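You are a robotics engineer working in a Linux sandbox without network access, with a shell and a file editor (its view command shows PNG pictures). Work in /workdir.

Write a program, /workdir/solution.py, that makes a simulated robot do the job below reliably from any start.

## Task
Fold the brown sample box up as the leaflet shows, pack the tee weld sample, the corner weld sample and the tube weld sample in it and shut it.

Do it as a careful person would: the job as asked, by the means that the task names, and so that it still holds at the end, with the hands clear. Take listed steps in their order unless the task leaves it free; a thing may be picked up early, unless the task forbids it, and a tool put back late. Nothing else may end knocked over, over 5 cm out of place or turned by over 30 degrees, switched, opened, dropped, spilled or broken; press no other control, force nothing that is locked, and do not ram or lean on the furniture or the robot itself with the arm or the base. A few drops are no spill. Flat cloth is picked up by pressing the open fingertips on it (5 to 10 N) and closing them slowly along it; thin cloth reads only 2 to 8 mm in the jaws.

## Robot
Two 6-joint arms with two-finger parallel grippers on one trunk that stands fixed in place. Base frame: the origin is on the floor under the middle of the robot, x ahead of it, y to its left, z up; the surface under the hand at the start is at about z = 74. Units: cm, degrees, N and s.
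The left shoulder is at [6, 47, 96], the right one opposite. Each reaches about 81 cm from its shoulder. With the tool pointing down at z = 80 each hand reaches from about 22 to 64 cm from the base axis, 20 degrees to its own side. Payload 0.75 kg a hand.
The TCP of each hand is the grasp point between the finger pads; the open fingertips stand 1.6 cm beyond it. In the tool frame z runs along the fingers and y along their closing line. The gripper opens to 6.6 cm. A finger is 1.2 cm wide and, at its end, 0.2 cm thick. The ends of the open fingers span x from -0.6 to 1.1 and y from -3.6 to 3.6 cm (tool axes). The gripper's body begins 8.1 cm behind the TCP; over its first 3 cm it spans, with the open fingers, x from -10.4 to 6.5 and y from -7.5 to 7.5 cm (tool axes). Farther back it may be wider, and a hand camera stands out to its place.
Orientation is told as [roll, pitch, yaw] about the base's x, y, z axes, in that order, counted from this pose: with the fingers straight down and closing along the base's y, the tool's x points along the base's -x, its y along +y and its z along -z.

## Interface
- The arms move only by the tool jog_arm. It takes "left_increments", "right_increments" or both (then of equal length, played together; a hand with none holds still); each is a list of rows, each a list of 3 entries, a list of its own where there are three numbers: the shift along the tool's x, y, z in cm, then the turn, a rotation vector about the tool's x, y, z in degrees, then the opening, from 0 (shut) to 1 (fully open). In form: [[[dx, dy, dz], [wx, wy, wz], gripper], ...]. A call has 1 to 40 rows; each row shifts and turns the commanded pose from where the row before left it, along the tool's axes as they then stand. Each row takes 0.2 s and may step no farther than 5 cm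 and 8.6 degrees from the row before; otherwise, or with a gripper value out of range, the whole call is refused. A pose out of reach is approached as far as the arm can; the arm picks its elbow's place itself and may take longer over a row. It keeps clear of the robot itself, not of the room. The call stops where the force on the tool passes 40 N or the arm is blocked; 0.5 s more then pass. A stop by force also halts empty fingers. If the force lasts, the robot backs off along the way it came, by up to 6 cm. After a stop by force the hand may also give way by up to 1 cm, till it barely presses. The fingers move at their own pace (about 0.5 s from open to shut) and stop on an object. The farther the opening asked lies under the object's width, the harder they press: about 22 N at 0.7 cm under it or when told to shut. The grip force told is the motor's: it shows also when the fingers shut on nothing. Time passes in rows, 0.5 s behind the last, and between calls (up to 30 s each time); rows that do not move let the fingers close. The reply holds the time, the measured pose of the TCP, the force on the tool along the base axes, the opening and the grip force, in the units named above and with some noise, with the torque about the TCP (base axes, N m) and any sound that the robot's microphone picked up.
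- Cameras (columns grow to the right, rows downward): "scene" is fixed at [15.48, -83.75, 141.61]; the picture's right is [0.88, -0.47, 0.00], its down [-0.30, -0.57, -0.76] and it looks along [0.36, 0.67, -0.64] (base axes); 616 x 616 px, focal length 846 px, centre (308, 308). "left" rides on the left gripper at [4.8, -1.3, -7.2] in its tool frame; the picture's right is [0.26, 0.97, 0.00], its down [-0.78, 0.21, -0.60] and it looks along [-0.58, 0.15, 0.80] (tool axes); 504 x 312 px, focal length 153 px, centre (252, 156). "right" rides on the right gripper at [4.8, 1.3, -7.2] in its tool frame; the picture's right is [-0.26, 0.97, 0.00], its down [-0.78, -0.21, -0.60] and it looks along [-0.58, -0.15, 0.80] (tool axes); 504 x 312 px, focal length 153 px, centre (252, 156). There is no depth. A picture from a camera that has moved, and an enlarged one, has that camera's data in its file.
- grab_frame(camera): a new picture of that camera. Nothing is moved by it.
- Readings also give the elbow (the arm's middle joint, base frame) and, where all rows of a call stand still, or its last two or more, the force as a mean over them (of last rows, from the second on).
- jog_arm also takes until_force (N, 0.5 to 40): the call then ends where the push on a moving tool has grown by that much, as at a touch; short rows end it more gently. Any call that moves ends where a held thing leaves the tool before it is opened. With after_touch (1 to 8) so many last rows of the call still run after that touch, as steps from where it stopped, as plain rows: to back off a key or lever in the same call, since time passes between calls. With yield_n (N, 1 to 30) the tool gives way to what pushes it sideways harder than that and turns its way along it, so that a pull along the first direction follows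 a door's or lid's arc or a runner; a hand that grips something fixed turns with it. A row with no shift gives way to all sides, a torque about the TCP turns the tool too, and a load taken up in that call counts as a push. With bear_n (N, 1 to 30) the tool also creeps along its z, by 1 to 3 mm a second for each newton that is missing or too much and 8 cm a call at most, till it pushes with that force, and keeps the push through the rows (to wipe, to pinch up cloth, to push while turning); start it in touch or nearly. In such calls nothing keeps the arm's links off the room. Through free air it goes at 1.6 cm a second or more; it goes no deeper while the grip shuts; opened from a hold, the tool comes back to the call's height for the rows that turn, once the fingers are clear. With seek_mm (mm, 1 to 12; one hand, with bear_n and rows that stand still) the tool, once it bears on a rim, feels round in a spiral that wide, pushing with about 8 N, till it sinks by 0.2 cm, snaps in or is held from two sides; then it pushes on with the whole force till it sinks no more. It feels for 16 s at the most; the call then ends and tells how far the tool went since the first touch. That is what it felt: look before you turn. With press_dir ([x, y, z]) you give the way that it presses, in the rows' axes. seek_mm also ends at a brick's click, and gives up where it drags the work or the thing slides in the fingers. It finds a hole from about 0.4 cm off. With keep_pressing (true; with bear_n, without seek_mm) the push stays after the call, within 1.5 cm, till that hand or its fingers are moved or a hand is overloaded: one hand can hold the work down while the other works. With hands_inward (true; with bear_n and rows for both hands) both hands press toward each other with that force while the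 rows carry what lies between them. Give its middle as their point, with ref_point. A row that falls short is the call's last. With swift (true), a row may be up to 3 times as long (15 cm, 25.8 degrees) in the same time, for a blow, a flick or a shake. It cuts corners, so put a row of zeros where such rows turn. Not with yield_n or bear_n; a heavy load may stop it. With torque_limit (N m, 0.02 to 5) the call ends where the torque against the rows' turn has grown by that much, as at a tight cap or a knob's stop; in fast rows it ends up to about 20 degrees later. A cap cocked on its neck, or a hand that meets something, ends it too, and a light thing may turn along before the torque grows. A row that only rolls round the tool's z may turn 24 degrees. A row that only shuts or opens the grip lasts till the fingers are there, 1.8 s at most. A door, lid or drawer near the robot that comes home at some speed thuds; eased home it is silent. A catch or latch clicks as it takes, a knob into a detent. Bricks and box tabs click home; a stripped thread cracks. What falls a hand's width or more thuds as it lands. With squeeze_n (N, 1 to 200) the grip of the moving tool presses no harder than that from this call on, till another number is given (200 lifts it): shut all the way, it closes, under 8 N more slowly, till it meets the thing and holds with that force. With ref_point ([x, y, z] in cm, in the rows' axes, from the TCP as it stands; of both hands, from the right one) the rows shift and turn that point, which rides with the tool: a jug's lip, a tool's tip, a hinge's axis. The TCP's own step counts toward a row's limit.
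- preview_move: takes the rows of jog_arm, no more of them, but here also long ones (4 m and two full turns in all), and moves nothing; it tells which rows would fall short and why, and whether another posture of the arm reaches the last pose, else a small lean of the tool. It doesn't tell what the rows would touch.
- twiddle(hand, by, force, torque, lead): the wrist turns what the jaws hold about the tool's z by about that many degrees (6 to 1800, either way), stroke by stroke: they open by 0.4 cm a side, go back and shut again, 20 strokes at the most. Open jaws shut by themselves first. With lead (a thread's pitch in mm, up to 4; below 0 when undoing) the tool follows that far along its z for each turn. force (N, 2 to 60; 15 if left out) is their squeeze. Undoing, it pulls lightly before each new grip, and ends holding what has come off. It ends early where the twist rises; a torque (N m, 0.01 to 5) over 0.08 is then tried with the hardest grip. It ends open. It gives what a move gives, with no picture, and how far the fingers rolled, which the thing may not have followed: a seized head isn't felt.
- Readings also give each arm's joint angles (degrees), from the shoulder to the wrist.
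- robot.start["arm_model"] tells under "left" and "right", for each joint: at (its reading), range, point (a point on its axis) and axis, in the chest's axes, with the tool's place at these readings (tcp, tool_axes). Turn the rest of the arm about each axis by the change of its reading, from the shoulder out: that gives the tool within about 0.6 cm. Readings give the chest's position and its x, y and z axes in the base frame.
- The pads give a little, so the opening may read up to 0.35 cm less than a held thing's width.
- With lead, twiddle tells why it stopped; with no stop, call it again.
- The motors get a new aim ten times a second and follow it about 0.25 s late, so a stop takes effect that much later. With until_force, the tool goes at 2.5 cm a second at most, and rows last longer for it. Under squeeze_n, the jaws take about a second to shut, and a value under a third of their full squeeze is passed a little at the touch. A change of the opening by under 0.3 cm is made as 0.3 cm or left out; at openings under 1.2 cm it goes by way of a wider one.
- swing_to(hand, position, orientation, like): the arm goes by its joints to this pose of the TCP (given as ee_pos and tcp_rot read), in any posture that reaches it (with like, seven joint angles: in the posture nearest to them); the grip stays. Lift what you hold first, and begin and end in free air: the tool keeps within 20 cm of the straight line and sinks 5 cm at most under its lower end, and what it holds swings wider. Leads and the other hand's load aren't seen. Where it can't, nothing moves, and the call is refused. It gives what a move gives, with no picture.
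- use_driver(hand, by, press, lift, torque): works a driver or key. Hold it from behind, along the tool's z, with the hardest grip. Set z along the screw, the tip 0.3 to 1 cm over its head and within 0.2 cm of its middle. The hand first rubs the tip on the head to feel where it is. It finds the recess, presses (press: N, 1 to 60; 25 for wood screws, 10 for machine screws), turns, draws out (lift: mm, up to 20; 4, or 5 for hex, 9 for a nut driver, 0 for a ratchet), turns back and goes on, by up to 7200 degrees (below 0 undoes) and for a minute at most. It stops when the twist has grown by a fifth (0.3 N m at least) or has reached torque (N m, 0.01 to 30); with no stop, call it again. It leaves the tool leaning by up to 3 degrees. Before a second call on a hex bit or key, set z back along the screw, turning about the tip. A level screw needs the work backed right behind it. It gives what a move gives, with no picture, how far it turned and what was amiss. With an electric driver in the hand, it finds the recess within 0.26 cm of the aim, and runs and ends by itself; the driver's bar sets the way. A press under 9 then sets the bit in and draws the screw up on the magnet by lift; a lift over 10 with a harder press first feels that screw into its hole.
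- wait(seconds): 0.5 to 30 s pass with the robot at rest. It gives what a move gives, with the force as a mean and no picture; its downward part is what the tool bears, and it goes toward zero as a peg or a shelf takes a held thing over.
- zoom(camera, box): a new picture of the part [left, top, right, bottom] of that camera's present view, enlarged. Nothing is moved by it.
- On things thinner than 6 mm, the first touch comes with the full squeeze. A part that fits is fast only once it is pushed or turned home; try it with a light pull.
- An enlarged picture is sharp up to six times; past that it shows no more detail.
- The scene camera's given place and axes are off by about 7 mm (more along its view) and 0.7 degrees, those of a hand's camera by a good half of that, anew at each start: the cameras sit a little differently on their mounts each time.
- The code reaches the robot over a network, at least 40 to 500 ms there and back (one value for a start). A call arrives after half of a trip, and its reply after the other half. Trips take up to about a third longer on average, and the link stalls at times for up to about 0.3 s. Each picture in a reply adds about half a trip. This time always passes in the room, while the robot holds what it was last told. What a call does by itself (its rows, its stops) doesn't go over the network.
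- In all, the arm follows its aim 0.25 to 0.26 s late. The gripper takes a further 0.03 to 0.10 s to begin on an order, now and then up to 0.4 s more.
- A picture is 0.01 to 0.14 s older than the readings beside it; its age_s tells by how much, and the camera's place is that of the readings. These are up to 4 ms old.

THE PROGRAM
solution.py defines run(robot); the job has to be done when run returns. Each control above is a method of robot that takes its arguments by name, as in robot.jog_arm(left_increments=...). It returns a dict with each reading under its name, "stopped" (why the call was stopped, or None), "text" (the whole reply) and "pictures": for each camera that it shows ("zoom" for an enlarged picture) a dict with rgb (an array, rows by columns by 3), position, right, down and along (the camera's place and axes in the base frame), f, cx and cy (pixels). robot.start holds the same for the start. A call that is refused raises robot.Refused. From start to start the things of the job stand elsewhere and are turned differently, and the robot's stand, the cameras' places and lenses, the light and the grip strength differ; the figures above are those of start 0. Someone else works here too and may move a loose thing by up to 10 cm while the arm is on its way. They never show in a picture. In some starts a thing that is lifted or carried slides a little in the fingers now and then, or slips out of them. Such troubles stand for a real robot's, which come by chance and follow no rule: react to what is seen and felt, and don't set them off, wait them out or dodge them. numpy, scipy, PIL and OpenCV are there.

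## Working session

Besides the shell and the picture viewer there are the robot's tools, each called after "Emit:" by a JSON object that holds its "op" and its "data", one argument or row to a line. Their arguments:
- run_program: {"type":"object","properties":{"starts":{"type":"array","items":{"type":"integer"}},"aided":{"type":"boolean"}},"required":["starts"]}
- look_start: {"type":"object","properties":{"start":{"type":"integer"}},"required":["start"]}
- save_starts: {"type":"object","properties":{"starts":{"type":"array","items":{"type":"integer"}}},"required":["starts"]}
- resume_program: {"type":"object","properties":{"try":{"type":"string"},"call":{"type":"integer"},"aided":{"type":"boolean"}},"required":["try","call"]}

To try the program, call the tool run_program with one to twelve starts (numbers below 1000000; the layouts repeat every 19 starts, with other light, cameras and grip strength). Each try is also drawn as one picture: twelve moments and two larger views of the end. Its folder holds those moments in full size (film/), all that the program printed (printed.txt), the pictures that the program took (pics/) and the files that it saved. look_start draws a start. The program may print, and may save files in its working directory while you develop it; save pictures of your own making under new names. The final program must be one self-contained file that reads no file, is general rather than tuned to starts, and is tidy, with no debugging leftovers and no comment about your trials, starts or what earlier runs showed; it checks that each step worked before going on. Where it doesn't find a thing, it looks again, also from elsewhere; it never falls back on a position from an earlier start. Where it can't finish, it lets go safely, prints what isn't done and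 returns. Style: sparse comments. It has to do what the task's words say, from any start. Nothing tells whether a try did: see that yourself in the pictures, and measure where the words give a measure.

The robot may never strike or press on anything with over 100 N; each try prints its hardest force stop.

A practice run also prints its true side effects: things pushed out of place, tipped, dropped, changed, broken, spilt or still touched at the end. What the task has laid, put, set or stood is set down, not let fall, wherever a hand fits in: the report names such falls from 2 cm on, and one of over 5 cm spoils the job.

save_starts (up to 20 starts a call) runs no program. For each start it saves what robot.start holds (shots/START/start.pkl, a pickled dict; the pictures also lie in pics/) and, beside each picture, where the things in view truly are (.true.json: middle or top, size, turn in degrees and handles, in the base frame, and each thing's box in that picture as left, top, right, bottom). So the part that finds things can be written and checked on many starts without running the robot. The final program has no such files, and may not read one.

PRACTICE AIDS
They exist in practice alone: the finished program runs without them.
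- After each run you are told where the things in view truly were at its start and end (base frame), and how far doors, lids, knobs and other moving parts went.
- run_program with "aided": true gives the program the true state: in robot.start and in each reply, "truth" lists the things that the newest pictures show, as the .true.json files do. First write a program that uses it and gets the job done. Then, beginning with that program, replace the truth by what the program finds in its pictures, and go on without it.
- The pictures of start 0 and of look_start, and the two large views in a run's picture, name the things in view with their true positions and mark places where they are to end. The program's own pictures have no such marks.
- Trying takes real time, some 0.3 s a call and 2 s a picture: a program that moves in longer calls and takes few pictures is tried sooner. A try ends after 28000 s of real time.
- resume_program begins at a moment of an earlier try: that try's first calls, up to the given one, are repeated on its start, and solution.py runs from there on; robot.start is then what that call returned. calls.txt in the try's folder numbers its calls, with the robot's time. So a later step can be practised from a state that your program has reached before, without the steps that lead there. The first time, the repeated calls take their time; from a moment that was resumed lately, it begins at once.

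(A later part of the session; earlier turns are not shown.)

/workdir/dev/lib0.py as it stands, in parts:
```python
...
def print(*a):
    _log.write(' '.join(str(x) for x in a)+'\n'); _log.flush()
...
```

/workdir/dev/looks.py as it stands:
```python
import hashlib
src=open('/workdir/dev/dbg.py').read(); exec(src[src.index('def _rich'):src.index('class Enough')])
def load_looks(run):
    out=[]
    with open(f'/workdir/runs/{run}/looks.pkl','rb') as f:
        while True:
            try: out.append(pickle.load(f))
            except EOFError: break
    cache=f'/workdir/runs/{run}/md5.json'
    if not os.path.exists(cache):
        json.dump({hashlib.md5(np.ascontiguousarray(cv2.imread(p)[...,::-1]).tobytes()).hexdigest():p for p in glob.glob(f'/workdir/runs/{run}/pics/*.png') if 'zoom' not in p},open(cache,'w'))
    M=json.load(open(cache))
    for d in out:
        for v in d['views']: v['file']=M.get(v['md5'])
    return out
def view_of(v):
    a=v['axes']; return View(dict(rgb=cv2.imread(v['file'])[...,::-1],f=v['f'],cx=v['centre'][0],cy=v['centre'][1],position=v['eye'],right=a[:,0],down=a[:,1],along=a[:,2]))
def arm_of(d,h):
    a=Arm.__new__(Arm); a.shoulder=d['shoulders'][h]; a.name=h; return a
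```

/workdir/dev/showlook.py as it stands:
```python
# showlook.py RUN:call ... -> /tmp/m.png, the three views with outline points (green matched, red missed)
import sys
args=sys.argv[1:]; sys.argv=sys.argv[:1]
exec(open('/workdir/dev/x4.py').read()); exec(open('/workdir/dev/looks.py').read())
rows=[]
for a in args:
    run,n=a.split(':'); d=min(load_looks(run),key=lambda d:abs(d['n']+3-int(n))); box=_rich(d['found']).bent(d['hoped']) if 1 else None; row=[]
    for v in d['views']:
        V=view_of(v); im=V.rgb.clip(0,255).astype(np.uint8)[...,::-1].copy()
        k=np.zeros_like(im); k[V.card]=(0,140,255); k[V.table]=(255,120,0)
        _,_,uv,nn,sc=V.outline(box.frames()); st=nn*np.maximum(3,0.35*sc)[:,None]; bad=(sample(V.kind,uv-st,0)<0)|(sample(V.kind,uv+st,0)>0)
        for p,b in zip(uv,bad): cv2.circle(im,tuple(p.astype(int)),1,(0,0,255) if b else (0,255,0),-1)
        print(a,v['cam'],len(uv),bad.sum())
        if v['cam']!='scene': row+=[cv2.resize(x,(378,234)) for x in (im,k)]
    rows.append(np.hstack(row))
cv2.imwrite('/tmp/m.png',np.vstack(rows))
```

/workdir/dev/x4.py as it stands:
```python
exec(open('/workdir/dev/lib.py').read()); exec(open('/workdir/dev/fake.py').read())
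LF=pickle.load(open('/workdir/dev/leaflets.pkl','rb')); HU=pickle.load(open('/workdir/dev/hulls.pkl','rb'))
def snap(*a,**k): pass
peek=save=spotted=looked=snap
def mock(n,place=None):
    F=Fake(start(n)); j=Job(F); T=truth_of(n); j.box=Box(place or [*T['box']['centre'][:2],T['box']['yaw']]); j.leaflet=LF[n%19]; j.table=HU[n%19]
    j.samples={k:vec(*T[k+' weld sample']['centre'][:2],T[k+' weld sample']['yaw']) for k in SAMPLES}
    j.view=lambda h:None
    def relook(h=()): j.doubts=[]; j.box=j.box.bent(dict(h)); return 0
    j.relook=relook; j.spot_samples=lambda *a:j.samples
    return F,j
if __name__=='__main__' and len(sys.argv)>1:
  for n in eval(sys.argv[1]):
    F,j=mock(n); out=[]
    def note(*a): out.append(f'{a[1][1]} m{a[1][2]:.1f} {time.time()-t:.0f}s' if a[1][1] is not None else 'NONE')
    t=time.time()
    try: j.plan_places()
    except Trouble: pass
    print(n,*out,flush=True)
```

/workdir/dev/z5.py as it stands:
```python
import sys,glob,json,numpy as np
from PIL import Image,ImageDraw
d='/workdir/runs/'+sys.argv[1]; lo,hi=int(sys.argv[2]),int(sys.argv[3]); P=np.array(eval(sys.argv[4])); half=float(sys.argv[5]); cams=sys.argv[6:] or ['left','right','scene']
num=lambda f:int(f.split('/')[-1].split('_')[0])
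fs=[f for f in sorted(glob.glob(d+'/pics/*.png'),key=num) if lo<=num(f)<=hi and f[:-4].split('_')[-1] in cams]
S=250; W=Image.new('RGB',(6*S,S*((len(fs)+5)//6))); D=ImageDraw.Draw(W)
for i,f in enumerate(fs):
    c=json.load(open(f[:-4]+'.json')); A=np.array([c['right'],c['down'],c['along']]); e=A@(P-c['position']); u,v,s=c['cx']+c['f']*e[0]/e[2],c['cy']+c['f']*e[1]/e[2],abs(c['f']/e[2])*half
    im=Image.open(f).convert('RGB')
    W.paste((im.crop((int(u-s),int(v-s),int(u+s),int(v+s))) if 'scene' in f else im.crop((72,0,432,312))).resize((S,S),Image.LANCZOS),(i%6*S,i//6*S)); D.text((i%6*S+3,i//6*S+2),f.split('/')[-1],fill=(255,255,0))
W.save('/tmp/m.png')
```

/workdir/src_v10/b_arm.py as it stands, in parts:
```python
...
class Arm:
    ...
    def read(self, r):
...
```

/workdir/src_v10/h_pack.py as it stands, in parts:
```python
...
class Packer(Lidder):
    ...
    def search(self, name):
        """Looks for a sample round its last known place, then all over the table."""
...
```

```bash
cd /workdir; grep -nE "peek|flat|TEXT|STOP|TROUBLE|GAVE|STEP|share|look|table" runs/117_start2010/log.txt | cut -c1-200 | awk '/STEP fold a side/{f=1} f' | head -80
```

```text
81:STEP fold a side up 0
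82:share ((1.5369885123287097), 'right', (Plane((9.15), -1, 0),), ((-6, 0), 40, 30, 45))
83:  look #137 t=208  378/6 [ 37.5  -5.2 -41.8] err[ 0.3 -0.4 -0.8]
84:table 0.03 0.65 edge [4.31 0.06]
85:  peek #144 t=224 lifted
86:  look #148 t=226  382/2 rs=5/8 [ 37.   -4.7 -40.9] err[ 0.3 -0.4 -0.9]
87:STEP fold a side up 1
88:share ((1.1094198512273281), 'right', (Plane((9.15), -1, 0),), ((-6, 0), 40, 30, 45))
89:  look #152 t=228  389/3 rs=5/8 [ 37.1  -4.7 -40.9] err[ 0.4 -0.4 -0.9]
90:table 0.0 0.65 edge [3.72 0.06]
91:  peek #157 t=242 lifted
92:  look #161 t=243  290/2 rs=50/49 [ 36.9  -4.5 -40.5] err[ 0.3 -0.3 -0.5]
93:  peek #170 t=262 peak 138.87 14
94:  look #176 t=281  357/7 ls=0/1 rs=87/85 rfe=-14/-9 rbe=-14/-9 [ 35.9  -4.  -40.9] err[ 0.4 -0.3 -0.9]
96:  look #181 t=290  326/16 ls=0/1 rs=85/85 rfe=-17/-9 rbe=-13 [ 35.9  -4.  -40.9] err[ 0.4 -0.3 -0.9]
100:  look #191 t=302  349/24 ls=0/1 rs=84/85 rfe=-18/-9 rbe=-13 [ 37.5  -4.9 -41.7] err[ 0.3 -0.3 -0.7]
102:STEP fold a side up 0
103:share ((1.290899654657669), 'left', (Plane((-9.15), 1, 0),), ((3, 0), 40, 0, 315))
104:  look #195 t=307  333/8 ls=0/1 rs=86/85 rfe=-18/-9 rbe=-9/-9 [ 37.6  -5.  -41.6] err[ 0.4 -0.4 -0.6]
105:  STOP 200 stopped in row 5 (right hand): the force on the tool passed its limit at 40 N (the readings are from after the stop); th
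106:TROUBLE fold a side up a hand was stopped: stopped in row 5 (right hand): the force on the tool passed its limit at 40 N (the readings are from after the stop); the commanded pose is now the measu
108:  look #206 t=324  379/8 ls=2/0 rs=85/72 rfe=-18/-9 rbe=-10/-9 [ 38.6  -5.6 -41.5] err[ 0.4 -0.4 -0.5]
109:STEP fold a side up 1
110:share ((1.3001214469449045), 'left', (Plane((-9.15), -1, 0),), ((3, 0), 40, -30, 45))
111:  look #210 t=328  310/4 rs=82/72 rfe=-18/-9 rbe=-9/-9 [ 38.6  -5.5 -41.5] err[ 0.4 -0.3 -0.5]
112:table -0.03 0.65 edge [ 4.07 -0.03]
113:  peek #217 t=346 lifted
114:  look #221 t=347  217/7 ls=11/10 rs=80/72 rfe=-18/-9 rbe=-10/-9 [ 39.9  -7.1 -42.3] err[ 0.4 -0.4 -0.3]
115:  peek #225 t=358 peak 152.6 10
116:  look #231 t=377  256/5 ls=86/94 rs=82/72 lfe=-37/-38 rfe=-18/-9 lbe=-4/-38 rbe=-6/-9 [ 40.4  -8.5 -42. ] err[ 0.5 -0.4 -0. ]
119:  look #236 t=383  275/42 ls=88/94 rs=74/73 lfe=-36/-38 rfe=-19/-9 lbe=-4/-38 rbe=-8 [ 40.   -8.4 -42.6] err[ 0.3 -0.4 -0.6]
120:  look #236 t=383 WIDE 275/42 ls=88/94 rs=74/73 lfe=-36/-38 rfe=-19/-9 lbe=-4/-38 rbe=-8 [ 40.   -8.4 -42.6] err[ 0.3 -0.4 -0.6]
121:  look #236 t=383  283/42 ls=89/94 rs=72/73 lfe=-36/-38 rfe=-19/-9 lbe=-4/-38 rbe=-9 [ 40.   -8.4 -42.6] err[ 0.3 -0.4 -0.6]
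122:  look #236 t=383 WIDE 297/34 ls=97/94 rs=64/73 lfe=-38/-38 rfe=-9/-9 lbe=-5/-38 rbe=-9 [ 40.   -8.4 -42.5] err[ 0.3 -0.4 -0.5]
126:  look #246 t=397  287/16 ls=91/94 rs=70/73 lfe=-36/-38 rfe=-19/-9 lbe=-4/-38 rbe=-11 [ 37.3  -5.1 -43.5] err[ 0.3 -0.4 -0.5]
128:STEP fold an ear in 0
129:share ((3.0), 'left', (1, 15), ((6, -9), 12, -90, 0))
130:  look #250 t=402  263/26 ls=99/94 rs=71/73 lfe=-36/-38 rfe=-16/-9 lbe=-5/-38 rbe=-12/-9 [ 37.3  -5.1 -43.3] err[ 0.3 -0.4 -0.3]
131:  peek #254 t=418 flat 0.67 [ 0.07  0.26 -0.02]
132:  look #258 t=422  258/15 ls=97/87 rs=72/73 lfe=-37/-38 rfe=-14/-9 lbe=92/101 rbe=-12 [ 37.6  -5.2 -44.4] err[ 0.4 -0.3 -0.4]
133:STEP fold an ear in 0
134:share ((1.7735834829561115), 'left', (1, 0), ((6, -9), 26, 30, 0))
135:  look #263 t=429  319/28 ls=95/87 rs=71/73 lfe=-38/-38 rfe=-9/-9 lbe=93/101 rbe=-11/-9 [ 37.4  -5.3 -44.8] err[ 0.3 -0.3 -0.8]
136:  peek #267 t=440 flat 1.26 [-0.25 -0.   -0.  ]
137:  look #271 t=443  319/11 ls=95/88 rs=71/73 lfe=96/87 rfe=-9/-9 lbe=94/101 rbe=-12/-9 [ 37.7  -5.5 -44.8] err[ 0.3 -0.3 -0.8]
138:STEP fold an ear in 0
139:share ((2.235018622457872), 'right', (-1, 0), ((-6, 12), 26, -90, 0))
140:  look #276 t=452  285/15 ls=95/88 rs=74/73 lfe=96/87 rfe=-11/-9 lbe=94/101 rbe=-10/-9 [ 37.9  -5.7 -44.3] err[ 0.4 -0.4 -0.3]
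141:  peek #280 t=464 flat 0.0 [-0.47  0.03  0.02]
142:  look #284 t=468  210/75 ls=95/88 rs=73/44 lfe=96/87 rfe=-12/-5 lbe=94/101 rbe=-13/-5 [ 37.9  -5.7 -44.5] err[ 0.4 -0.4 -0.5]
143:  look #284 t=468 WIDE 210/75 ls=95/88 rs=73/44 lfe=96/87 rfe=-12/-5 lbe=94/101 rbe=-13/-5 [ 37.9  -5.7 -44.5] err[ 0.4 -0.4 -0.5]
144:  look #284 t=468  212/73 ls=95/88 rs=76/44 lfe=96/87 rfe=-10/-5 lbe=94/101 rbe=-13/-5 [ 37.9  -5.7 -44.5] err[ 0.4 -0.4 -0.5]
145:  look #284 t=468 WIDE 240/11 ls=95/88 rs=43/44 lfe=96/87 rfe=-6/-5 lbe=94/101 rbe=-5/-5 [ 37.9  -5.7 -44.6] err[ 0.4 -0.4 -0.6]
146:STEP fold an ear in 1
147:share ((2.161895489664367), 'right', (-1, 0), ((-6, 12), 26, -90, 0))
148:  look #288 t=475  232/10 ls=95/88 rs=45/44 lfe=96/87 rfe=-7/-5 lbe=94/101 rbe=-4/-5 [ 37.8  -5.6 -44.5] err[ 0.3 -0.4 -0.5]
149:  peek #290 t=483 flat 0.0 [-0.28  0.12 -0.  ]
150:  look #294 t=486  238/13 ls=95/88 rs=41/40 lfe=96/87 rfe=-6/-4 lbe=94/101 rbe=-7/-4 [ 37.9  -5.6 -44.5] err[ 0.4 -0.4 -0.5]
151:STEP fold an ear in 2
152:share ((2.1411965161327906), 'right', (-1, 0), ((-6, 12), 26, -90, 0))
153:  look #298 t=489  232/11 ls=95/88 rs=41/40 lfe=96/87 rfe=-6/-4 lbe=94/101 rbe=-6/-4 [ 37.9  -5.6 -44.5] err[ 0.4 -0.4 -0.5]
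154:  peek #300 t=497 flat 0.0 [-0.28  0.01  0.04]
155:  look #304 t=501  241/11 ls=95/88 rs=39/38 lfe=96/87 rfe=-6/-4 lbe=94/101 rbe=-6/-4 [ 37.9  -5.6 -44.5] err[ 0.4 -0.4 -0.5]
156:STEP fold an ear in 3
157:share ((2.12326375941074), 'right', (-1, 0), ((-6, 12), 26, -90, 0))
158:  look #308 t=504  245/11 ls=95/88 rs=38/38 lfe=96/87 rfe=-5/-4 lbe=94/101 rbe=-5/-4 [ 37.9  -5.6 -44.5] err[ 0.4 -0.4 -0.5]
159:  peek #310 t=512 flat 0.0 [-0.23  0.07 -0.08]
160:  look #314 t=516  255/9 ls=95/88 rs=36/37 lfe=96/87 rfe=-5/-4 lbe=94/101 rbe=-4/-4 [ 37.9  -5.6 -44.5] err[ 0.4 -0.4 -0.5]
161:GAVE UP could not fold an ear in
```

```bash
cd /workdir; python3 dev/showlook.py 117_start2013:218 117_start2013:226 117_start2013:232 117_start2013:244
```

```text
117_start2013:218 left 314 19
117_start2013:218 right 130 2
117_start2013:218 scene 347 22
117_start2013:226 left 328 33
117_start2013:226 right 133 18
117_start2013:226 scene 340 121
117_start2013:232 left 332 2
117_start2013:232 right 317 0
117_start2013:232 scene 330 7
117_start2013:244 left 318 65
117_start2013:244 right 115 9
117_start2013:244 scene 344 12
```

View /tmp/m.png

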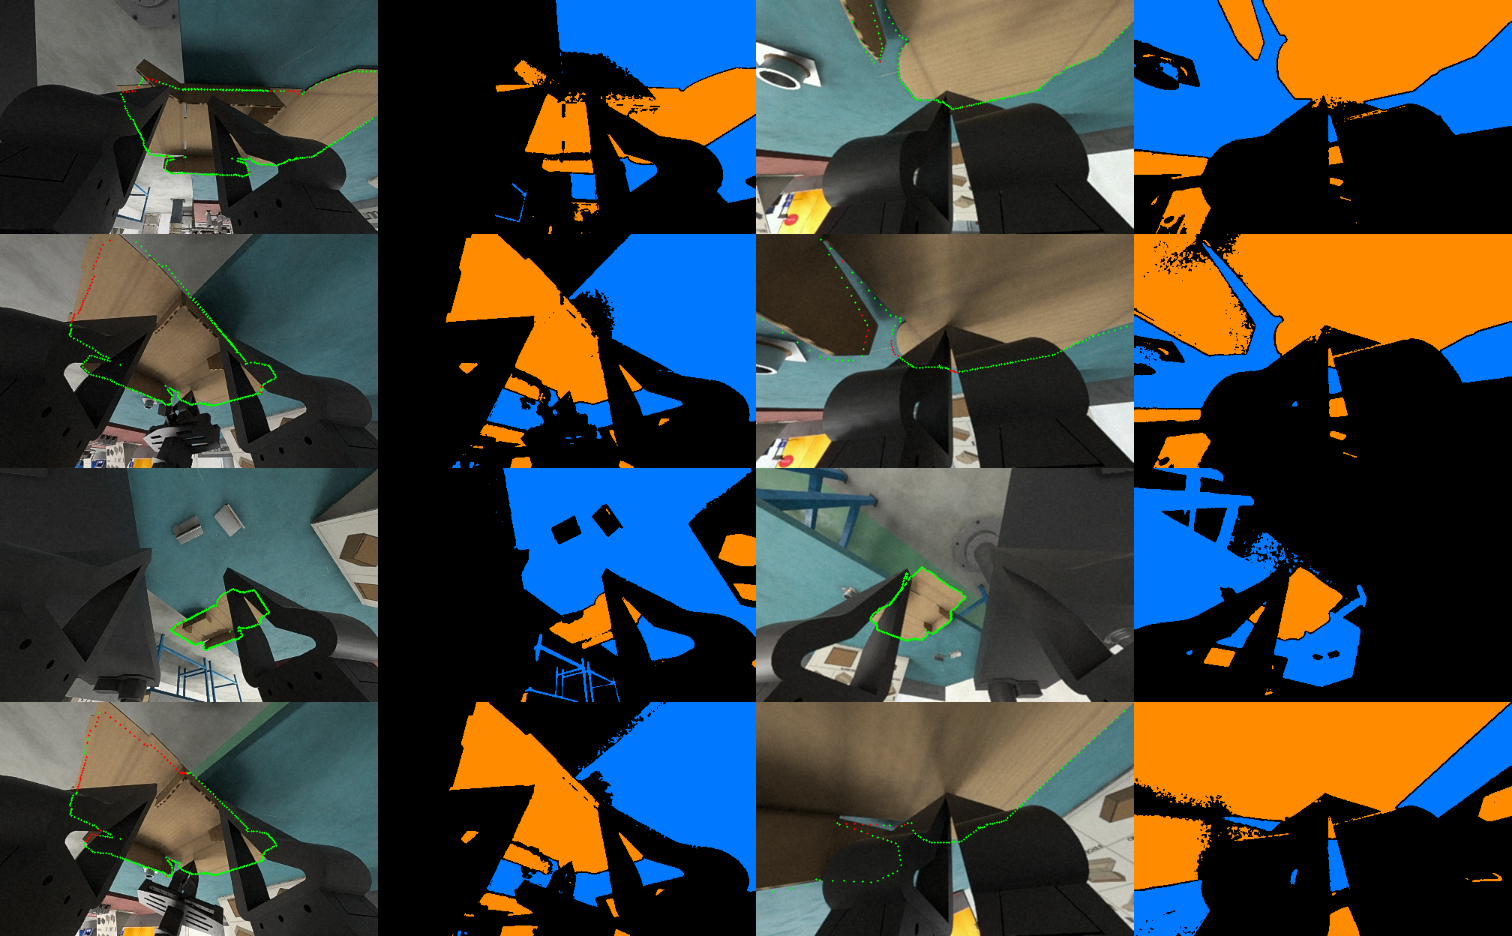

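```bash
cd /workdir; ls runs/117_start2013/pics | grep scene.png | tr '\n' ' '; python3 dev/z5.py 117_start2013 214 300 "(39,-5,76)" 22 scene; sed -n 216,232p runs/117_start2013/calls.txt | cut -c1-200
```

```text
000_scene.png 001_scene.png 023_scene.png 063_scene.png 075_scene.png 080_scene.png 090_scene.png 094_scene.png 104_scene.png 105_scene.png 126_scene.png 132_scene.png 144_scene.png 148_scene.png 158_scene.png 171_scene.png 176_scene.png 188_scene.png 192_scene.png 202_scene.png 213_scene.png 218_scene.png 228_scene.png 232_scene.png 241_scene.png 246_scene.png 254_scene.png 260_scene.png 264_scene.png 272_scene.png 277_scene.png 287_scene.png 291_scene.png 299_scene.png 303_scene.png 311_scene.png 216 353.5 s grab_frame
217 353.7 s grab_frame
218 353.9 s grab_frame
219 357.4 s jog_arm
220 359.6 s jog_arm
221 361.0 s jog_arm
222 366.6 s jog_arm
223 370.0 s jog_arm
224 370.2 s grab_frame
225 370.4 s grab_frame
226 370.6 s grab_frame
227 375.8 s jog_arm
228 379.0 s jog_arm
229 381.9 s jog_arm
230 382.0 s grab_frame
231 382.2 s grab_frame
232 382.3 s grab_frame
```

View /tmp/m.png

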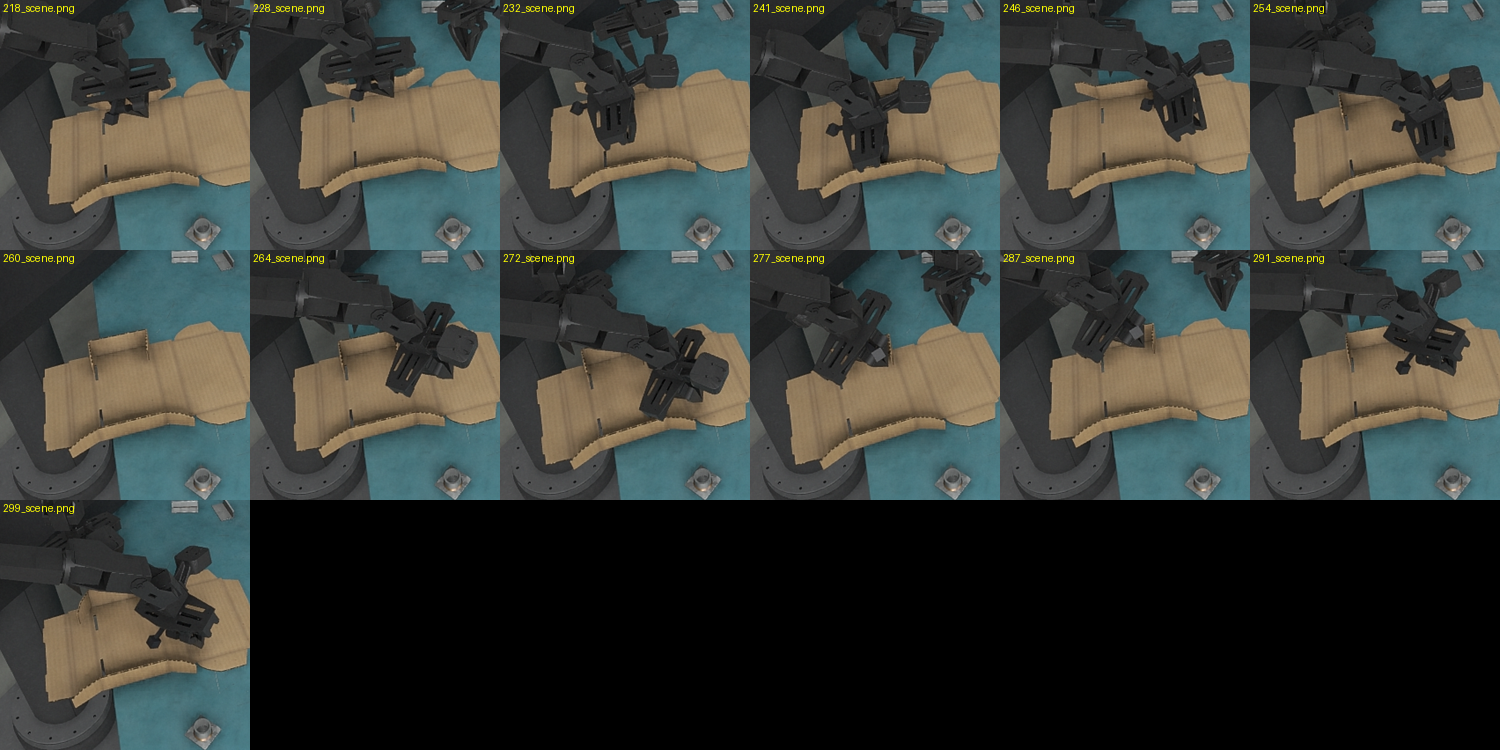

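```bash
cd /workdir; cat > dev/earstats.py <<'E'
import glob,re,sys,collections
import numpy as np
rows=[]
for f in sorted(glob.glob('/workdir/runs/*/log.txt'),key=lambda f:int(f.split('/')[3].split('_')[0])):
    if int(f.split('/')[3].split('_')[0])<int(sys.argv[1]): continue
    L=open(f).read().split('\n')
    for i,l in enumerate(L):
        if l.startswith('STEP fold an ear'):
            j=i+1
            while j<len(L) and not L[j].startswith('STEP') and not L[j].startswith('drag') and not L[j].startswith('CHECK'): j+=1
            B=L[i:j]; sh=[b for b in B if b.startswith('share')]; fl=[k for k,b in enumerate(B) if ' flat ' in b]
            if not sh or not fl: continue
            lk=[(k,b) for k,b in enumerate(B) if b.startswith('  look')]
            pre=[b for k,b in lk if k<fl[0]]; post=[b for k,b in lk if k>fl[0]]
            if not pre or not post: continue
            g=lambda b:np.array([float(x) for x in re.search(r'\[([^\]]*)\] err',b).group(1).split()])
            m=re.search(r' (\d+)/(\d+) ',post[0])
            hold=re.search(r"\(\((-?\d+), (-?\d+)\), (\d+)",sh[0]); 
            d=g(post[0])-g(pre[0]); gap=float(B[fl[0]].split('flat')[1].split()[0])
            rows.append((f.split('/')[3],l[-1],int(hold.group(2)),gap,np.round(d,1),int(m.group(1)),int(m.group(2)),B[fl[0]].split('flat')[1]))
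by=collections.defaultdict(list)
for r in rows: by[r[2],r[3]>1].append(r)
for k,v in by.items():
    t=np.array([abs(r[4][2]) for r in v]); mf=np.array([r[6]/r[5] for r in v])
    print(k,len(v),'turn',np.percentile(t,[50,90,100]).round(1),'misfit',np.percentile(mf,[50,90,100]).round(2))
for r in rows:
    if abs(r[4][2])>2.5 or r[6]>0.35*r[5] or r[1]!='0': print(r)
E
python3 dev/earstats.py 85
```

```text
Traceback (most recent call last):
  File "/workdir/dev/earstats.py", line 19, in <module>
    d=g(post[0])-g(pre[0]); gap=float(B[fl[0]].split('flat')[1].split()[0])
                                ~~~~~^^^^^^^^^^^^^^^^^^^^^^^^^^^^^^^^^^^^^^
ValueError: could not convert string to float: 'ls=94/88'
```

```bash
cd /workdir; cat > dev/stops.py <<'E'
import glob,re,sys
for f in sorted(glob.glob('/workdir/runs/*/log.txt'),key=lambda f:int(f.split('/')[3].split('_')[0])):
    if int(f.split('/')[3].split('_')[0])<int(sys.argv[1]): continue
    L=open(f).read().split('\n')
    for i,l in enumerate(L):
        if l.startswith('  STOP') and '40 N' in l or 'TEXT' in l:
            st=[k for k in range(i) if L[k].startswith(('STEP','drag'))]
            ctx=[x for x in L[st[-1]:i] if not x.startswith('  look')] if st else []
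            print(f.split('/')[3],l[:int(sys.argv[2])]); print('      ',' | '.join(c.strip()[:100] for c in ctx)[:330])
E
python3 dev/stops.py 95 70; ls runs | awk -F_ '$1>=95' | wc -l; cat dev/debug.py 2>/dev/null | head -120
```

```text
095_start46   STOP 261 stopped in row 3 (right hand): the force on the tool passed
       STEP lock the front wall 0 | share ((3.0), 'right', (270, 30, -45), (90, 30, -45)) | share ((1.3637619889401105), 'right', (Plane((0.0), 1, 0),), ((-2, 4), 40, 30, 45)) | snap #250 t=386 up [-0.07 -0.15 -0.07] ls=96/92 rs=92/87 lfe=97/103 rfe=95/103 lbe=89/93 rbe=95/92 f | snap #252 t=388 over [-0.11 -0.06 -0.02] ls=96/92 rs=92/
095_start56   STOP 309 stopped in row 3 (right hand): the force on the tool passed
       STEP lock the front wall 1 | share ((3.0), 'right', (270, 30, -45), (270, 30, 45)) | share ((1.5985316846002213), 'right', (Plane((3.0), 1, 10),), ((-2, 4), 40, 30, 45)) | snap #298 t=533 up [-0.02  0.14  0.17] ls=95/92 rs=92/88 lfe=96/90 rfe=94/90 lbe=98/100 rbe=98/98 fw | snap #300 t=536 over [0.11 0.   0.01] ls=95/92 rs=92/88
095_start56   STOP 402 stopped in row 5 (right hand): the force on the tool passed
       STEP lock the front wall 4 | share ((3.0), 'right', (315, 30, -45), (135, 30, 45)) | share ((0.4717430682438568), 'right', (Plane((3.0), 1, 20),), ((-2, 4), 40, 0, 315)) | snap #399 t=692 up [-0.31  0.    0.86] ls=95/92 rs=93/87 lfe=96/112 rfe=94/113 lbe=98/100 rbe=102/98 | snap #401 t=696 over [-0.02  0.55  1.26] ls=95/92 rs=93
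095_start49   STOP 306 stopped in row 4 (right hand): the force on the tool passed
       STEP lock the front wall 0 | share ((3.0), 'right', (270, 30, -45), (90, 30, -45)) | share ((1.1114198033141953), 'right', (Plane((0.0), 1, 0),), ((-2, 4), 40, 30, 315)) | snap #295 t=441 up [-0.22 -0.08 -0.  ] ls=94/92 rs=96/92 lfe=84/103 rfe=85/104 lbe=93/93 rbe=94/92 f | snap #297 t=443 over [-0.27  0.07  0.09] ls=94/92 rs=96
095_start43   TEXT 217 left hand out of reach, approached as far as the arm can: r
       STEP fold an ear in 0 | share ((2.1459813989509153), 'left', (1, 8), ((6, 12), 26, -90, 315)) | snap #216 t=358 flat ls=88/83 rs=95/90 lfe=-39/171 rfe=-34 lbe=99/99 rbe=-33/-35 [ 38.3  -5.8 -39. ]
095_start43   TEXT 219 left hand out of reach, approached as far as the arm can: r
       STEP fold an ear in 0 | share ((2.1459813989509153), 'left', (1, 8), ((6, 12), 26, -90, 315)) | snap #216 t=358 flat ls=88/83 rs=95/90 lfe=-39/171 rfe=-34 lbe=99/99 rbe=-33/-35 [ 38.3  -5.8 -39. ] | TEXT 217 left hand out of reach, approached as far as the arm can: row 11 (row 11: the arm would mee | TROUBLE fold an ear in a han
095_start43   TEXT 220 right hand out of reach, approached as far as the arm can: 
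       STEP fold an ear in 0 | share ((2.1459813989509153), 'left', (1, 8), ((6, 12), 26, -90, 315)) | snap #216 t=358 flat ls=88/83 rs=95/90 lfe=-39/171 rfe=-34 lbe=99/99 rbe=-33/-35 [ 38.3  -5.8 -39. ] | TEXT 217 left hand out of reach, approached as far as the arm can: row 11 (row 11: the arm would mee | TROUBLE fold an ear in a han
095_start43   STOP 411 stopped in row 3 (right hand): the force on the tool passed
       STEP lock the front wall 2 | share ((3.0), 'right', (90, 30, -45), (270, 30, 45)) | share ((1.908631245601055), 'right', (Plane((3.0), -1, -20),), ((-2, 4), 40, 30, 0)) | snap #400 t=626 up [ 0.33 -0.14 -0.05] ls=97/92 rs=94/91 lfe=85/92 rfe=87/92 lbe=100/98 rbe=93/92 fw | snap #402 t=630 over [ 0.35 -0.12 -0.01] ls=97/92 rs=94/
095_start45   STOP 580 stopped in row 3 (right hand): the force on the tool passed
       STEP lock the front wall 3 | share ((2.013478459438687), 'right', (135, 30, -45), (315, 30, -45)) | share ((0.46001365391835236), 'right', (Plane((-3.0), 1, 20),), ((2, 4), 12, 60, 90)) | snap #569 t=723 up [-0.4  -0.04  0.03] ls=94/92 rs=97/92 lfe=95 rfe=92/90 lbe=86/96 rbe=102/95 fw=60 | snap #571 t=726 over [-0.17  0.03 -0.12
095_start47   STOP 291 stopped in row 7 (right hand): the force on the tool passed
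       STEP fold a side up 2 | share ((2.3349701665559977), 'left', (Plane((-9.15), 1, 20),), ((3, 0), 40, -60, 225)) | table 0.17 0.65 edge [3.85 0.17]
098_start61   STOP 207 stopped in row 4 (left hand): the force on the tool passed 
       STEP fold a side up 0 | share ((1.3001214469451612), 'left', (Plane((-9.15), -1, 0),), ((3, 0), 40, -30, 45)) | table 0.09 0.65 edge [4.04 0.08] | snap #200 t=300 lifted ls=0/56 rs=93/91 rfe=-34/-35 rbe=-38/-35 [ 38.7  -8.3 316.7] err[ 0.1 -0.1  0
098_start61   STOP 401 stopped in row 4 (right hand): the force on the tool passed
       STEP lock the front wall 2 | share ((3.0), 'right', (180, 30, -45), (225, 30, -45)) | share ((1.537979185121015), 'right', (Plane((2.0), 1, 10),), ((-2, 4), 40, 30, 45))
098_start61   STOP 541 stopped in row 4 (right hand): the force on the tool passed
       STEP lock the front wall 6 | share ((3.0), 'right', (315, 30, -45), (135, 15, 0)) | share ((1.887581653436269), 'right', (Plane((0.0), -1, -20),), ((2, 4), 40, 30, 45)) | snap #536 t=769 up [0.42 0.08 1.48] ls=85/80 rs=97/91 lfe=95 rfe=79/156 lbe=94/95 rbe=97/92 fw=53/93 | snap #538 t=771 over [ 0.   -0.02  1.02] -0.0 ls=85/80 r
098_start59   TEXT 150 left hand out of reach, approached as far as the arm can: r
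       STEP fold an ear in 0 | share ((1.9512106073927653), 'left', (1, 15), ((6, 0), 12, 90, 45)) | snap #149 t=262 flat 0.65 [-0.74  1.19  0.16] ls=95/81 rs=91/88 lfe=-19/-39 rfe=-28/-25 lbe=-39/171 
098_start59   TEXT 152 left hand out of reach, approached as far as the arm can: r
       STEP fold an ear in 0 | share ((1.9512106073927653), 'left', (1, 15), ((6, 0), 12, 90, 45)) | snap #149 t=262 flat 0.65 [-0.74  1.19  0.16] ls=95/81 rs=91/88 lfe=-19/-39 rfe=-28/-25 lbe=-39/171  | TEXT 150 left hand out of reach, approached as far as the arm can: row 5 (row 5: the arm would meet  | TROUBLE fold an ear in a hand 
098_start59   STOP 312 stopped in row 4 (right hand): the force on the tool passed
       STEP lock the front wall 1 | share ((2.8759088025806223), 'right', (135, 30, -45), (135, 30, -45)) | share ((2.6108936080704845), 'right', (Plane((2.0), -1, -20),), ((2, 4), 40, 30, 45)) | snap #307 t=505 up [0.9  0.77 1.45] ls=96/92 rs=89/90 lfe=90/99 rfe=94/94 lbe=95/94 rbe=113/97 fw=57 | snap #309 t=508 over [0.78 0.82 1.3 ] 
098_start59   STOP 363 stopped in row 3 (right hand): the force on the tool passed
       STEP lock the front wall 2 | share ((3.0), 'right', (225, 30, -45), (225, 30, 45)) | share ((2.553167293396289), 'right', (Plane((2.0), -1, -20),), ((2, 4), 40, 30, 45)) | snap #351 t=564 up [-0.18 -0.05 -0.36] ls=96/92 rs=90/88 lfe=90/91 rfe=94/92 lbe=94/94 rbe=112/97 fw | snap #353 t=566 over [-0.15 -0.94 -0.97] -0.2 ls=96/92 
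098_start59   STOP 474 stopped in row 4 (right hand): the force on the tool passed
       STEP lock the front wall 5 | share ((3.0), 'right', (135, 30, -45), (90, 15, 0)) | share ((2.558546194498414), 'right', (Plane((2.0), -1, -20),), ((2, 4), 40, 30, 45)) | snap #469 t=745 up [-0.03  0.07  0.25] ls=96/92 rs=90/88 lfe=91/90 rfe=91/92 lbe=94/93 rbe=113/97 fw | snap #471 t=747 over [-0.05  0.75  1.48] -0.05 ls=96/92 r
098_start59   STOP 519 stopped in row 4 (right hand): the force on the tool passed
       STEP lock the front wall 6 | share ((3.0), 'right', (90, 30, -45), (45, 15, -45)) | share ((1.761891383093639), 'right', (Plane((2.0), -1, -20),), ((2, 4), 26, 60, 135)) | snap #513 t=808 up [0.36 0.13 1.36] ls=95/92 rs=90/87 lfe=89/117 rfe=91/117 lbe=93/93 rbe=114/97 fw= | snap #515 t=810 over [ 0.19 -0.45  0.63] -0.0 ls=95/92 
099_start70   STOP 193 stopped in row 5 (left hand): the force on the tool passed 
       STEP fold a side up 2 | share ((0.9482692917471955), 'left', (Plane((-9.15), 1, 0),), ((3, 0), 40, 0, 315))
099_start70   STOP 210 stopped in row 6 (right hand): the force on the tool passed
       STEP fold a side up 3 | share ((1.3798662934211985), 'left', (Plane((-9.15), 1, 0),), ((3, 0), 40, -30, 135)) | table 0.02 0.65 edge [3.6  0.02]
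099_start70   STOP 226 stopped in row 6 (right hand): the force on the tool passed
       STEP fold a side up 4 | share ((0.8948641863747837), 'left', (Plane((-9.15), 1, 0),), ((3, 0), 40, 0, 315))
099_start76   TEXT 232 left hand out of reach, approached as far as the arm can: r
       STEP fold an ear in 0 | share ((1.8479236486875172), 'left', (1, 0), ((6, 12), 26, -90, 0)) | snap #231 t=373 flat 1.12 [ 0.17 -0.34  0.1 ] ls=94/86 rs=84/83 lfe=-27/169 rfe=-32 lbe=82/95 rbe=-2
099_start76   TEXT 234 left hand out of reach, approached as far as the arm can: r
       STEP fold an ear in 0 | share ((1.8479236486875172), 'left', (1, 0), ((6, 12), 26, -90, 0)) | snap #231 t=373 flat 1.12 [ 0.17 -0.34  0.1 ] ls=94/86 rs=84/83 lfe=-27/169 rfe=-32 lbe=82/95 rbe=-2 | TEXT 232 left hand out of reach, approached as far as the arm can: row 12 (row 12: the arm would mee | TROUBLE fold an ear in a hand 
099_start72   STOP 547 stopped in row 4 (left hand): the force on the tool passed 
       STEP shut the lid 1 | share ((2.968390063603191), 'right', (135, 20, -90), (180, 0)) | snap #541 t=865 ready bw=85/85 lid=63/63 lw=101/96 rw=102/96 fl=47/46 [ 33.6  -2.3 -33.3] err[ 0.3 - | snap #543 t=870 pushed bw=85/80 lid=63/68 lw=101 rw=102/96 fl=47/103 [ 33.6  -2.3 -33.3] err[ 0.3 -0 | snap #545 t=874 in bw=85/84 lid=63/69
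102_start79   STOP 528 stopped in row 1 (left hand): the force on the tool passed 
       STEP pack the corner sample 6 | ((2.920123935358329), 'left', (array([6.83, 1.55, 0.  ]), 45, 25, 30), None) | at [0.48 0.26 0.07] | push [ 0.22  0.19 -0.1 ] | push 0.3 [ 0.22  0.18 -0.14] [-1.8, 0.8, 18.7] | push 0.6 [ 0.23  0.2  -0.18] [-5.1, 3.7, 31.6]
103_start79   TEXT 470 left hand out of reach, approached as far as the arm can: r
       STEP pack the corner sample 3 | nudge ((0.12838742853269802), 'left', ((-6.330814061452706), 0, 40, 30), None)
103_start79   TEXT 482 left hand out of reach, approached as far as the arm can: r
       STEP pack the corner sample 4 | nudge ((0.18189448589253554), 'left', ((18.82118424656928), 0, 55, 30), None)
103_start79   TEXT 494 left hand out of reach, approached as far as the arm can: r
       STEP pack the corner sample 5 | nudge ((0.13523844325065393), 'left', ((-6.337835083900188), 180, 40, 60), None)
104_start200   STOP 470 stopped in row 13 (left hand): the force on the tool passed
       STEP fold the wings and the flap 3 | share ((3.0), 'left', (Plane((0.0), 1, 0),), (210, 15, 70, 18)) | snap #469 t=928 down [2.72 0.67] bw=39/41 lw=101/98 rw=103/97 fl=24/22 base=39 [ 35.4   0.9 -11.9] e
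109_start217   STOP 129 stopped in row 25 (left hand): the force on the tool passed
       STEP fold a side up 1 | share ((1.3001214469451612), 'left', (Plane((-9.15), -1, 0),), ((3, 0), 40, -30, 45)) | table 0.05 0.65 edge [3.98 0.05] | snap #123 t=188 lifted ls=1/60 rs=90/90 rfe=-40/-39 lbe=0/1 rbe=-41/-39 [ 38.7  -6.6 -40.4] err[-0.2
109_start217   STOP 296 stopped in row 4 (right hand): the force on the tool passed
       STEP lock the front wall 0 | share ((3.0), 'right', (90, 30, -45), (90, 30, -45)) | share ((1.8469873475598657), 'right', (Plane((2.0), -1, -20),), ((-2, 4), 40, 30, 0)) | snap #291 t=419 up [ 0.16 -0.24 -0.39] ls=76/76 rs=79/92 lfe=89/97 rfe=94/116 lbe=101/101 rbe=104/93 | snap #293 t=421 over [0.19 0.16 0.23] 0.13 ls=76/76 rs=
109_start217   STOP 340 stopped in row 4 (right hand): the force on the tool passed
       STEP lock the front wall 1 | share ((3.0), 'right', (90, 30, -45), (270, 30, -45)) | share ((2.4564365335355234), 'right', (Plane((2.0), -1, -20),), ((2, 4), 40, 30, 45)) | snap #335 t=470 up [0.12 0.02 0.19] ls=81/76 rs=96/92 lfe=88/93 rfe=94/95 lbe=101/101 rbe=102/93 fw= | snap #337 t=473 over [0.21 0.69 1.12] -0.05 ls=81/76 r
109_start217   STOP 384 stopped in row 4 (right hand): the force on the tool passed
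       STEP lock the front wall 2 | share ((2.999926144101129), 'right', (315, 30, -45), (270, 30, 45)) | share ((2.5044576624574586), 'right', (Plane((2.0), -1, -20),), ((2, 4), 40, 30, 45)) | snap #379 t=525 up [ 0.53  0.05 -0.04] ls=79/76 rs=95/92 lfe=88 rfe=94/91 lbe=100/101 rbe=98/93 fw=5 | snap #381 t=527 over [0.5  0.57 1.01] -0
109_start217   STOP 428 stopped in row 4 (right hand): the force on the tool passed
       STEP lock the front wall 3 | share ((2.3750440267869024), 'right', (225, 30, -45), (270, 30, -45)) | share ((1.9424749739381635), 'right', (Plane((2.0), -1, -20),), ((-2, 4), 40, 30, 45)) | snap #423 t=575 up [0.3  0.17 0.19] ls=80/76 rs=96/92 lfe=88/93 rfe=93/91 lbe=100/100 rbe=98/93 fw=5 | snap #425 t=578 over [0.44 1.11 1.25]
109_start217   STOP 517 stopped in row 2 (right hand): the force on the tool passed
       STEP lock the front wall 5 | share ((2.803463157269541), 'right', (135, 30, -45), (135, 30, -45)) | share ((2.118204436870833), 'right', (Plane((2.0), -1, -20),), ((-2, 4), 26, 30, 90)) | snap #512 t=681 up [0.11 0.11 0.04] ls=79/76 rs=101/92 lfe=88 rfe=91/90 lbe=98/100 rbe=99/93 fw=57/9 | snap #514 t=684 over [0.03 0.29 0.55] -
109_start217   STOP 559 stopped in row 8 (right hand): the force on the tool passed
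       STEP lock the front wall 6 | share ((3.0), 'right', (135, 30, -45), (270, 15, 0)) | share ((1.8038586563791779), 'right', (Plane((-2.0), -1, -20),), ((-2, 4), 40, 30, 315)) | snap #556 t=734 up [0.15 0.13 0.33] ls=77/76 rs=96/92 lfe=87/92 rfe=92/90 lbe=99/100 rbe=98/93 fw=55 | snap #558 t=737 over [0.14 0.27 0.56] 0.14 ls=77/76 
109_start220   STOP 258 stopped in row 1 (right hand): the force on the tool passed
       drag {'left': array([-6., 17.]), 'right': array([ 0., -3.])} [ 39.5  -2.5 -44. ] | misses [ 0.28 -0.14 -0.  ] [0.25 0.26 0.  ] | misses [ 0.26 -0.11  0.  ] [0.26 0.27 0.  ]
109_start220   STOP 499 stopped in row 13 (left hand): the force on the tool passed
       STEP shut the lid 0 | share ((1.998354519367044), 'right', (225, 20, -90, 1), (180, 0)) | share ((2.5639083792917603), 'left', (180, 0), (270, 55, -50)) | snap #490 t=810 drawn bw=41/91 lid=0/65 lw=101/98 rw=107/99 fl=62/62 [ 33.7  -0.9 -39.4] err[-0.  -0 | snap #496 t=814 ready bw=91/91 lid=66/66 lw=102/98 rw=108/99 fl=62/62 [ 
109_start204   STOP 191 stopped in row 7 (right hand): the force on the tool passed
       STEP fold a side up 1 | share ((1.3001214469451612), 'left', (Plane((-9.15), -1, 0),), ((3, 0), 40, -30, 45)) | table -0.07 0.65 edge [ 3.8  -0.07]
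110_start219   STOP 43 stopped in row 2 (right hand): the force on the tool passed 
       drag {'left': array([-6., 17.]), 'right': array([11., -0.])} [ 38.66  -2.93 -63.51] | misses [-0.39 -0.26 -0.  ] [-0.    0.87  0.  ] | misses [ 0.44  0.47 -0.  ] [-0.08  1.21  0.  ]
110_start219   STOP 162 stopped in row 5 (left hand): the force on the tool passed 
       STEP fold a side up 1 | share ((1.012004370815258), 'left', (Plane((-9.15), -1, 0),), ((3, 0), 40, 0, 45))
110_start212   TEXT 178 left hand out of reach, approached as far as the arm can: r
       STEP fold an ear in 0 | share ((1.8967741996612957), 'left', (1, 0), ((6, 12), 26, -90, 0)) | snap #177 t=288 flat 1.22 [ 0.09  0.02 -0.03] ls=88/86 rs=88/87 lfe=-31/166 rfe=-36 lbe=86/92 rbe=-3
110_start212   TEXT 180 left hand out of reach, approached as far as the arm can: r
       STEP fold an ear in 0 | share ((1.8967741996612957), 'left', (1, 0), ((6, 12), 26, -90, 0)) | snap #177 t=288 flat 1.22 [ 0.09  0.02 -0.03] ls=88/86 rs=88/87 lfe=-31/166 rfe=-36 lbe=86/92 rbe=-3 | TEXT 178 left hand out of reach, approached as far as the arm can: row 11 (row 11: the arm would mee | TROUBLE fold an ear in a hand 
110_start225   STOP 318 stopped in row 2 (right hand): the force on the tool passed
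       STEP lock the front wall 1 | share ((3.0), 'right', (90, 30, -45), (270, 30, -45)) | share ((1.6940593210664379), 'right', (Plane((2.0), 1, 10),), ((-2, 4), 40, 30, 45)) | snap #309 t=515 up [ 0.37 -0.07 -0.02] ls=101/92 rs=91/88 lfe=95/90 rfe=90/90 lbe=94/93 rbe=92/93 fw | snap #311 t=518 over [0.74 0.15 0.14] -0.03 ls=101/92 r
110_start225   STOP 370 stopped in row 2 (right hand): the force on the tool passed
       STEP lock the front wall 2 | share ((2.9296106536943305), 'right', (270, 30, -45), (225, 30, 45)) | share ((2.564038885090664), 'right', (Plane((2.0), -1, -20),), ((2, 4), 40, 30, 45)) | snap #358 t=573 up [ 0.05 -0.31 -0.17] ls=98/92 rs=85/88 lfe=95/90 rfe=90/90 lbe=90/93 rbe=93/93 fw= | snap #360 t=576 over [ 0.08 -0.21  0.2 ]
110_start221   STOP 518 stopped in row 2 (left hand): the force on the tool passed 
       STEP lock the front wall 5 | share ((3.0), 'right', (225, 30, -45), (315, 15, -45)) | share ((2.117104563254274), 'right', (Plane((0.0), -1, -20),), ((2, 4), 40, 30, 45)) | snap #517 t=876 up [ 0.22 -0.23  0.23] ls=94/92 rs=94/92 lfe=95 rfe=82 lbe=95/94 rbe=97/93 fw=90/91 
111_start239   STOP 132 stopped in row 5 (left hand): the force on the tool passed 
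       STEP fold a side up 0 | share ((1.1621224449523573), 'left', (Plane((-9.15), -1, 0),), ((3, 0), 40, -30, 45))
111_start236   TEXT 29 left hand out of reach, approached as far as the arm can: ro
       STEP put the tee sample aside 0 | transfer tee ('left', ((((-19.36065675463873), (25.086205321240996), (179.82172049601854)), []), 0,  | sample? [40. 24.] 2 tee 0.42 [ 39.5  24.6 146. ] [0.9  0.67 0.7 ] | spotted #25 t=53 tee [ 39.5  24.6 146. ] err[ -0.1  -0.2 181. ] | gap 0.22 | gap 0.22
111_start233   TEXT 170 left hand out of reach, approached as far as the arm can: r
       STEP fold an ear in 0 | share ((1.9908320600496139), 'left', (1, 8), ((6, 12), 26, -90, 0)) | peek #169 t=265 flat 1.22 [0.14 0.13 0.04]
111_start233   TEXT 171 left hand out of reach, approached as far as the arm can: r
       STEP fold an ear in 0 | share ((1.9908320600496139), 'left', (1, 8), ((6, 12), 26, -90, 0)) | peek #169 t=265 flat 1.22 [0.14 0.13 0.04] | TEXT 170 left hand out of reach, approached as far as the arm can: row 11 (row 11: the arm would mee | TROUBLE fold an ear in a hand was stopped: out of reach | snap #170 t=268
111_start233   TEXT 201 left hand out of reach, approached as far as the arm can: r
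       STEP fold an ear in 1 | share ((2.0336075833994793), 'left', (1, 0), ((6, 12), 26, -90, 315)) | peek #200 t=304 flat 1.22 [-0.31 -0.52 -0.59]
111_start233   TEXT 202 left hand out of reach, approached as far as the arm can: r
       STEP fold an ear in 1 | share ((2.0336075833994793), 'left', (1, 0), ((6, 12), 26, -90, 315)) | peek #200 t=304 flat 1.22 [-0.31 -0.52 -0.59] | TEXT 201 left hand out of reach, approached as far as the arm can: row 11 (row 11: the arm would mee | TROUBLE fold an ear in a hand was stopped: out of reach | snap #201 t=307
117_start2023   STOP 198 stopped in row 4 (left hand): the force on the tool passed 
       STEP fold a side up 0 | share ((1.3001214469449045), 'left', (Plane((-9.15), -1, 0),), ((3, 0), 40, -30, 45)) | table -0.1 0.65 edge [ 3.95 -0.09] | peek #190 t=285 lifted
117_start2013   STOP 277 stopped in row 2 (left hand): the force on the tool passed 
       STEP fold an ear in 3 | share ((1.9002572906731294), 'left', (1, 15), ((6, 12), 26, -90, 45))
117_start2004   TEXT 180 left hand out of reach, approached as far as the arm can: r
       drag {'left': array([-6., 17.]), 'right': array([ 6. , -7.6])} [ 37.5  -9.5 -18. ]
117_start2004   TEXT 181 left hand out of reach, approached as far as the arm can: r
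       drag {'left': array([-6., 17.]), 'right': array([ 6. , -7.6])} [ 37.5  -9.5 -18. ] | TEXT 180 left hand out of reach, approached as far as the arm can: row 2 (row 2: the arm would meet  | TROUBLE fold a side up a hand was stopped: out of reach | snap #180 t=313
117_start2004   TEXT 183 left hand out of reach, approached as far as the arm can: r
       drag {'left': array([-6., 17.]), 'right': array([ 6. , -7.6])} [ 37.5  -9.5 -18. ] | TEXT 180 left hand out of reach, approached as far as the arm can: row 2 (row 2: the arm would meet  | TROUBLE fold a side up a hand was stopped: out of reach | snap #180 t=313 | TEXT 181 left hand out of reach, approached as far as the arm can:
117_start2004   TEXT 187 left hand out of reach, approached as far as the arm can: r
       drag {'left': array([-6., 17.]), 'right': array([ 6. , -7.6])} [ 37.5  -9.5 -18. ]
117_start2004   TEXT 188 left hand out of reach, approached as far as the arm can: r
       drag {'left': array([-6., 17.]), 'right': array([ 6. , -7.6])} [ 37.5  -9.5 -18. ] | TEXT 187 left hand out of reach, approached as far as the arm can: row 1 (row 1: the arm would meet  | TROUBLE fold a side up a hand was stopped: out of reach | snap #187 t=322
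117_start2004   STOP 240 stopped in row 2 (left hand): the force on the tool passed 
       STEP fold a side up 3 | share ((0.05824786824761219), 'left', (Plane((-9.15), 1, 10),), ((6, 0), 40, -60, 0))
117_start2004   TEXT 240 left hand out of reach, approached as far as the arm can: r
       STEP fold a side up 3 | share ((0.05824786824761219), 'left', (Plane((-9.15), 1, 10),), ((6, 0), 40, -60, 0)) | STOP 240 stopped in row 2 (left hand): the force on the tool passed its limit at 40 N (the readings 
117_start2031   TEXT 142 left hand out of reach, approached as far as the arm can: r
       STEP fold an ear in 0 | share ((2.221720413543715), 'left', (1, 0), ((6, 12), 26, -90, 315)) | peek #141 t=259 flat 1.26 [-0.25 -0.64 -0.31]
117_start2031   TEXT 143 left hand out of reach, approached as far as the arm can: r
       STEP fold an ear in 0 | share ((2.221720413543715), 'left', (1, 0), ((6, 12), 26, -90, 315)) | peek #141 t=259 flat 1.26 [-0.25 -0.64 -0.31] | TEXT 142 left hand out of reach, approached as far as the arm can: row 13 (row 13: the arm would mee | TROUBLE fold an ear in a hand was stopped: out of reach | snap #142 t=262
117_start2010   STOP 200 stopped in row 5 (right hand): the force on the tool passed
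       STEP fold a side up 0 | share ((1.290899654657669), 'left', (Plane((-9.15), 1, 0),), ((3, 0), 40, 0, 315))
153
```

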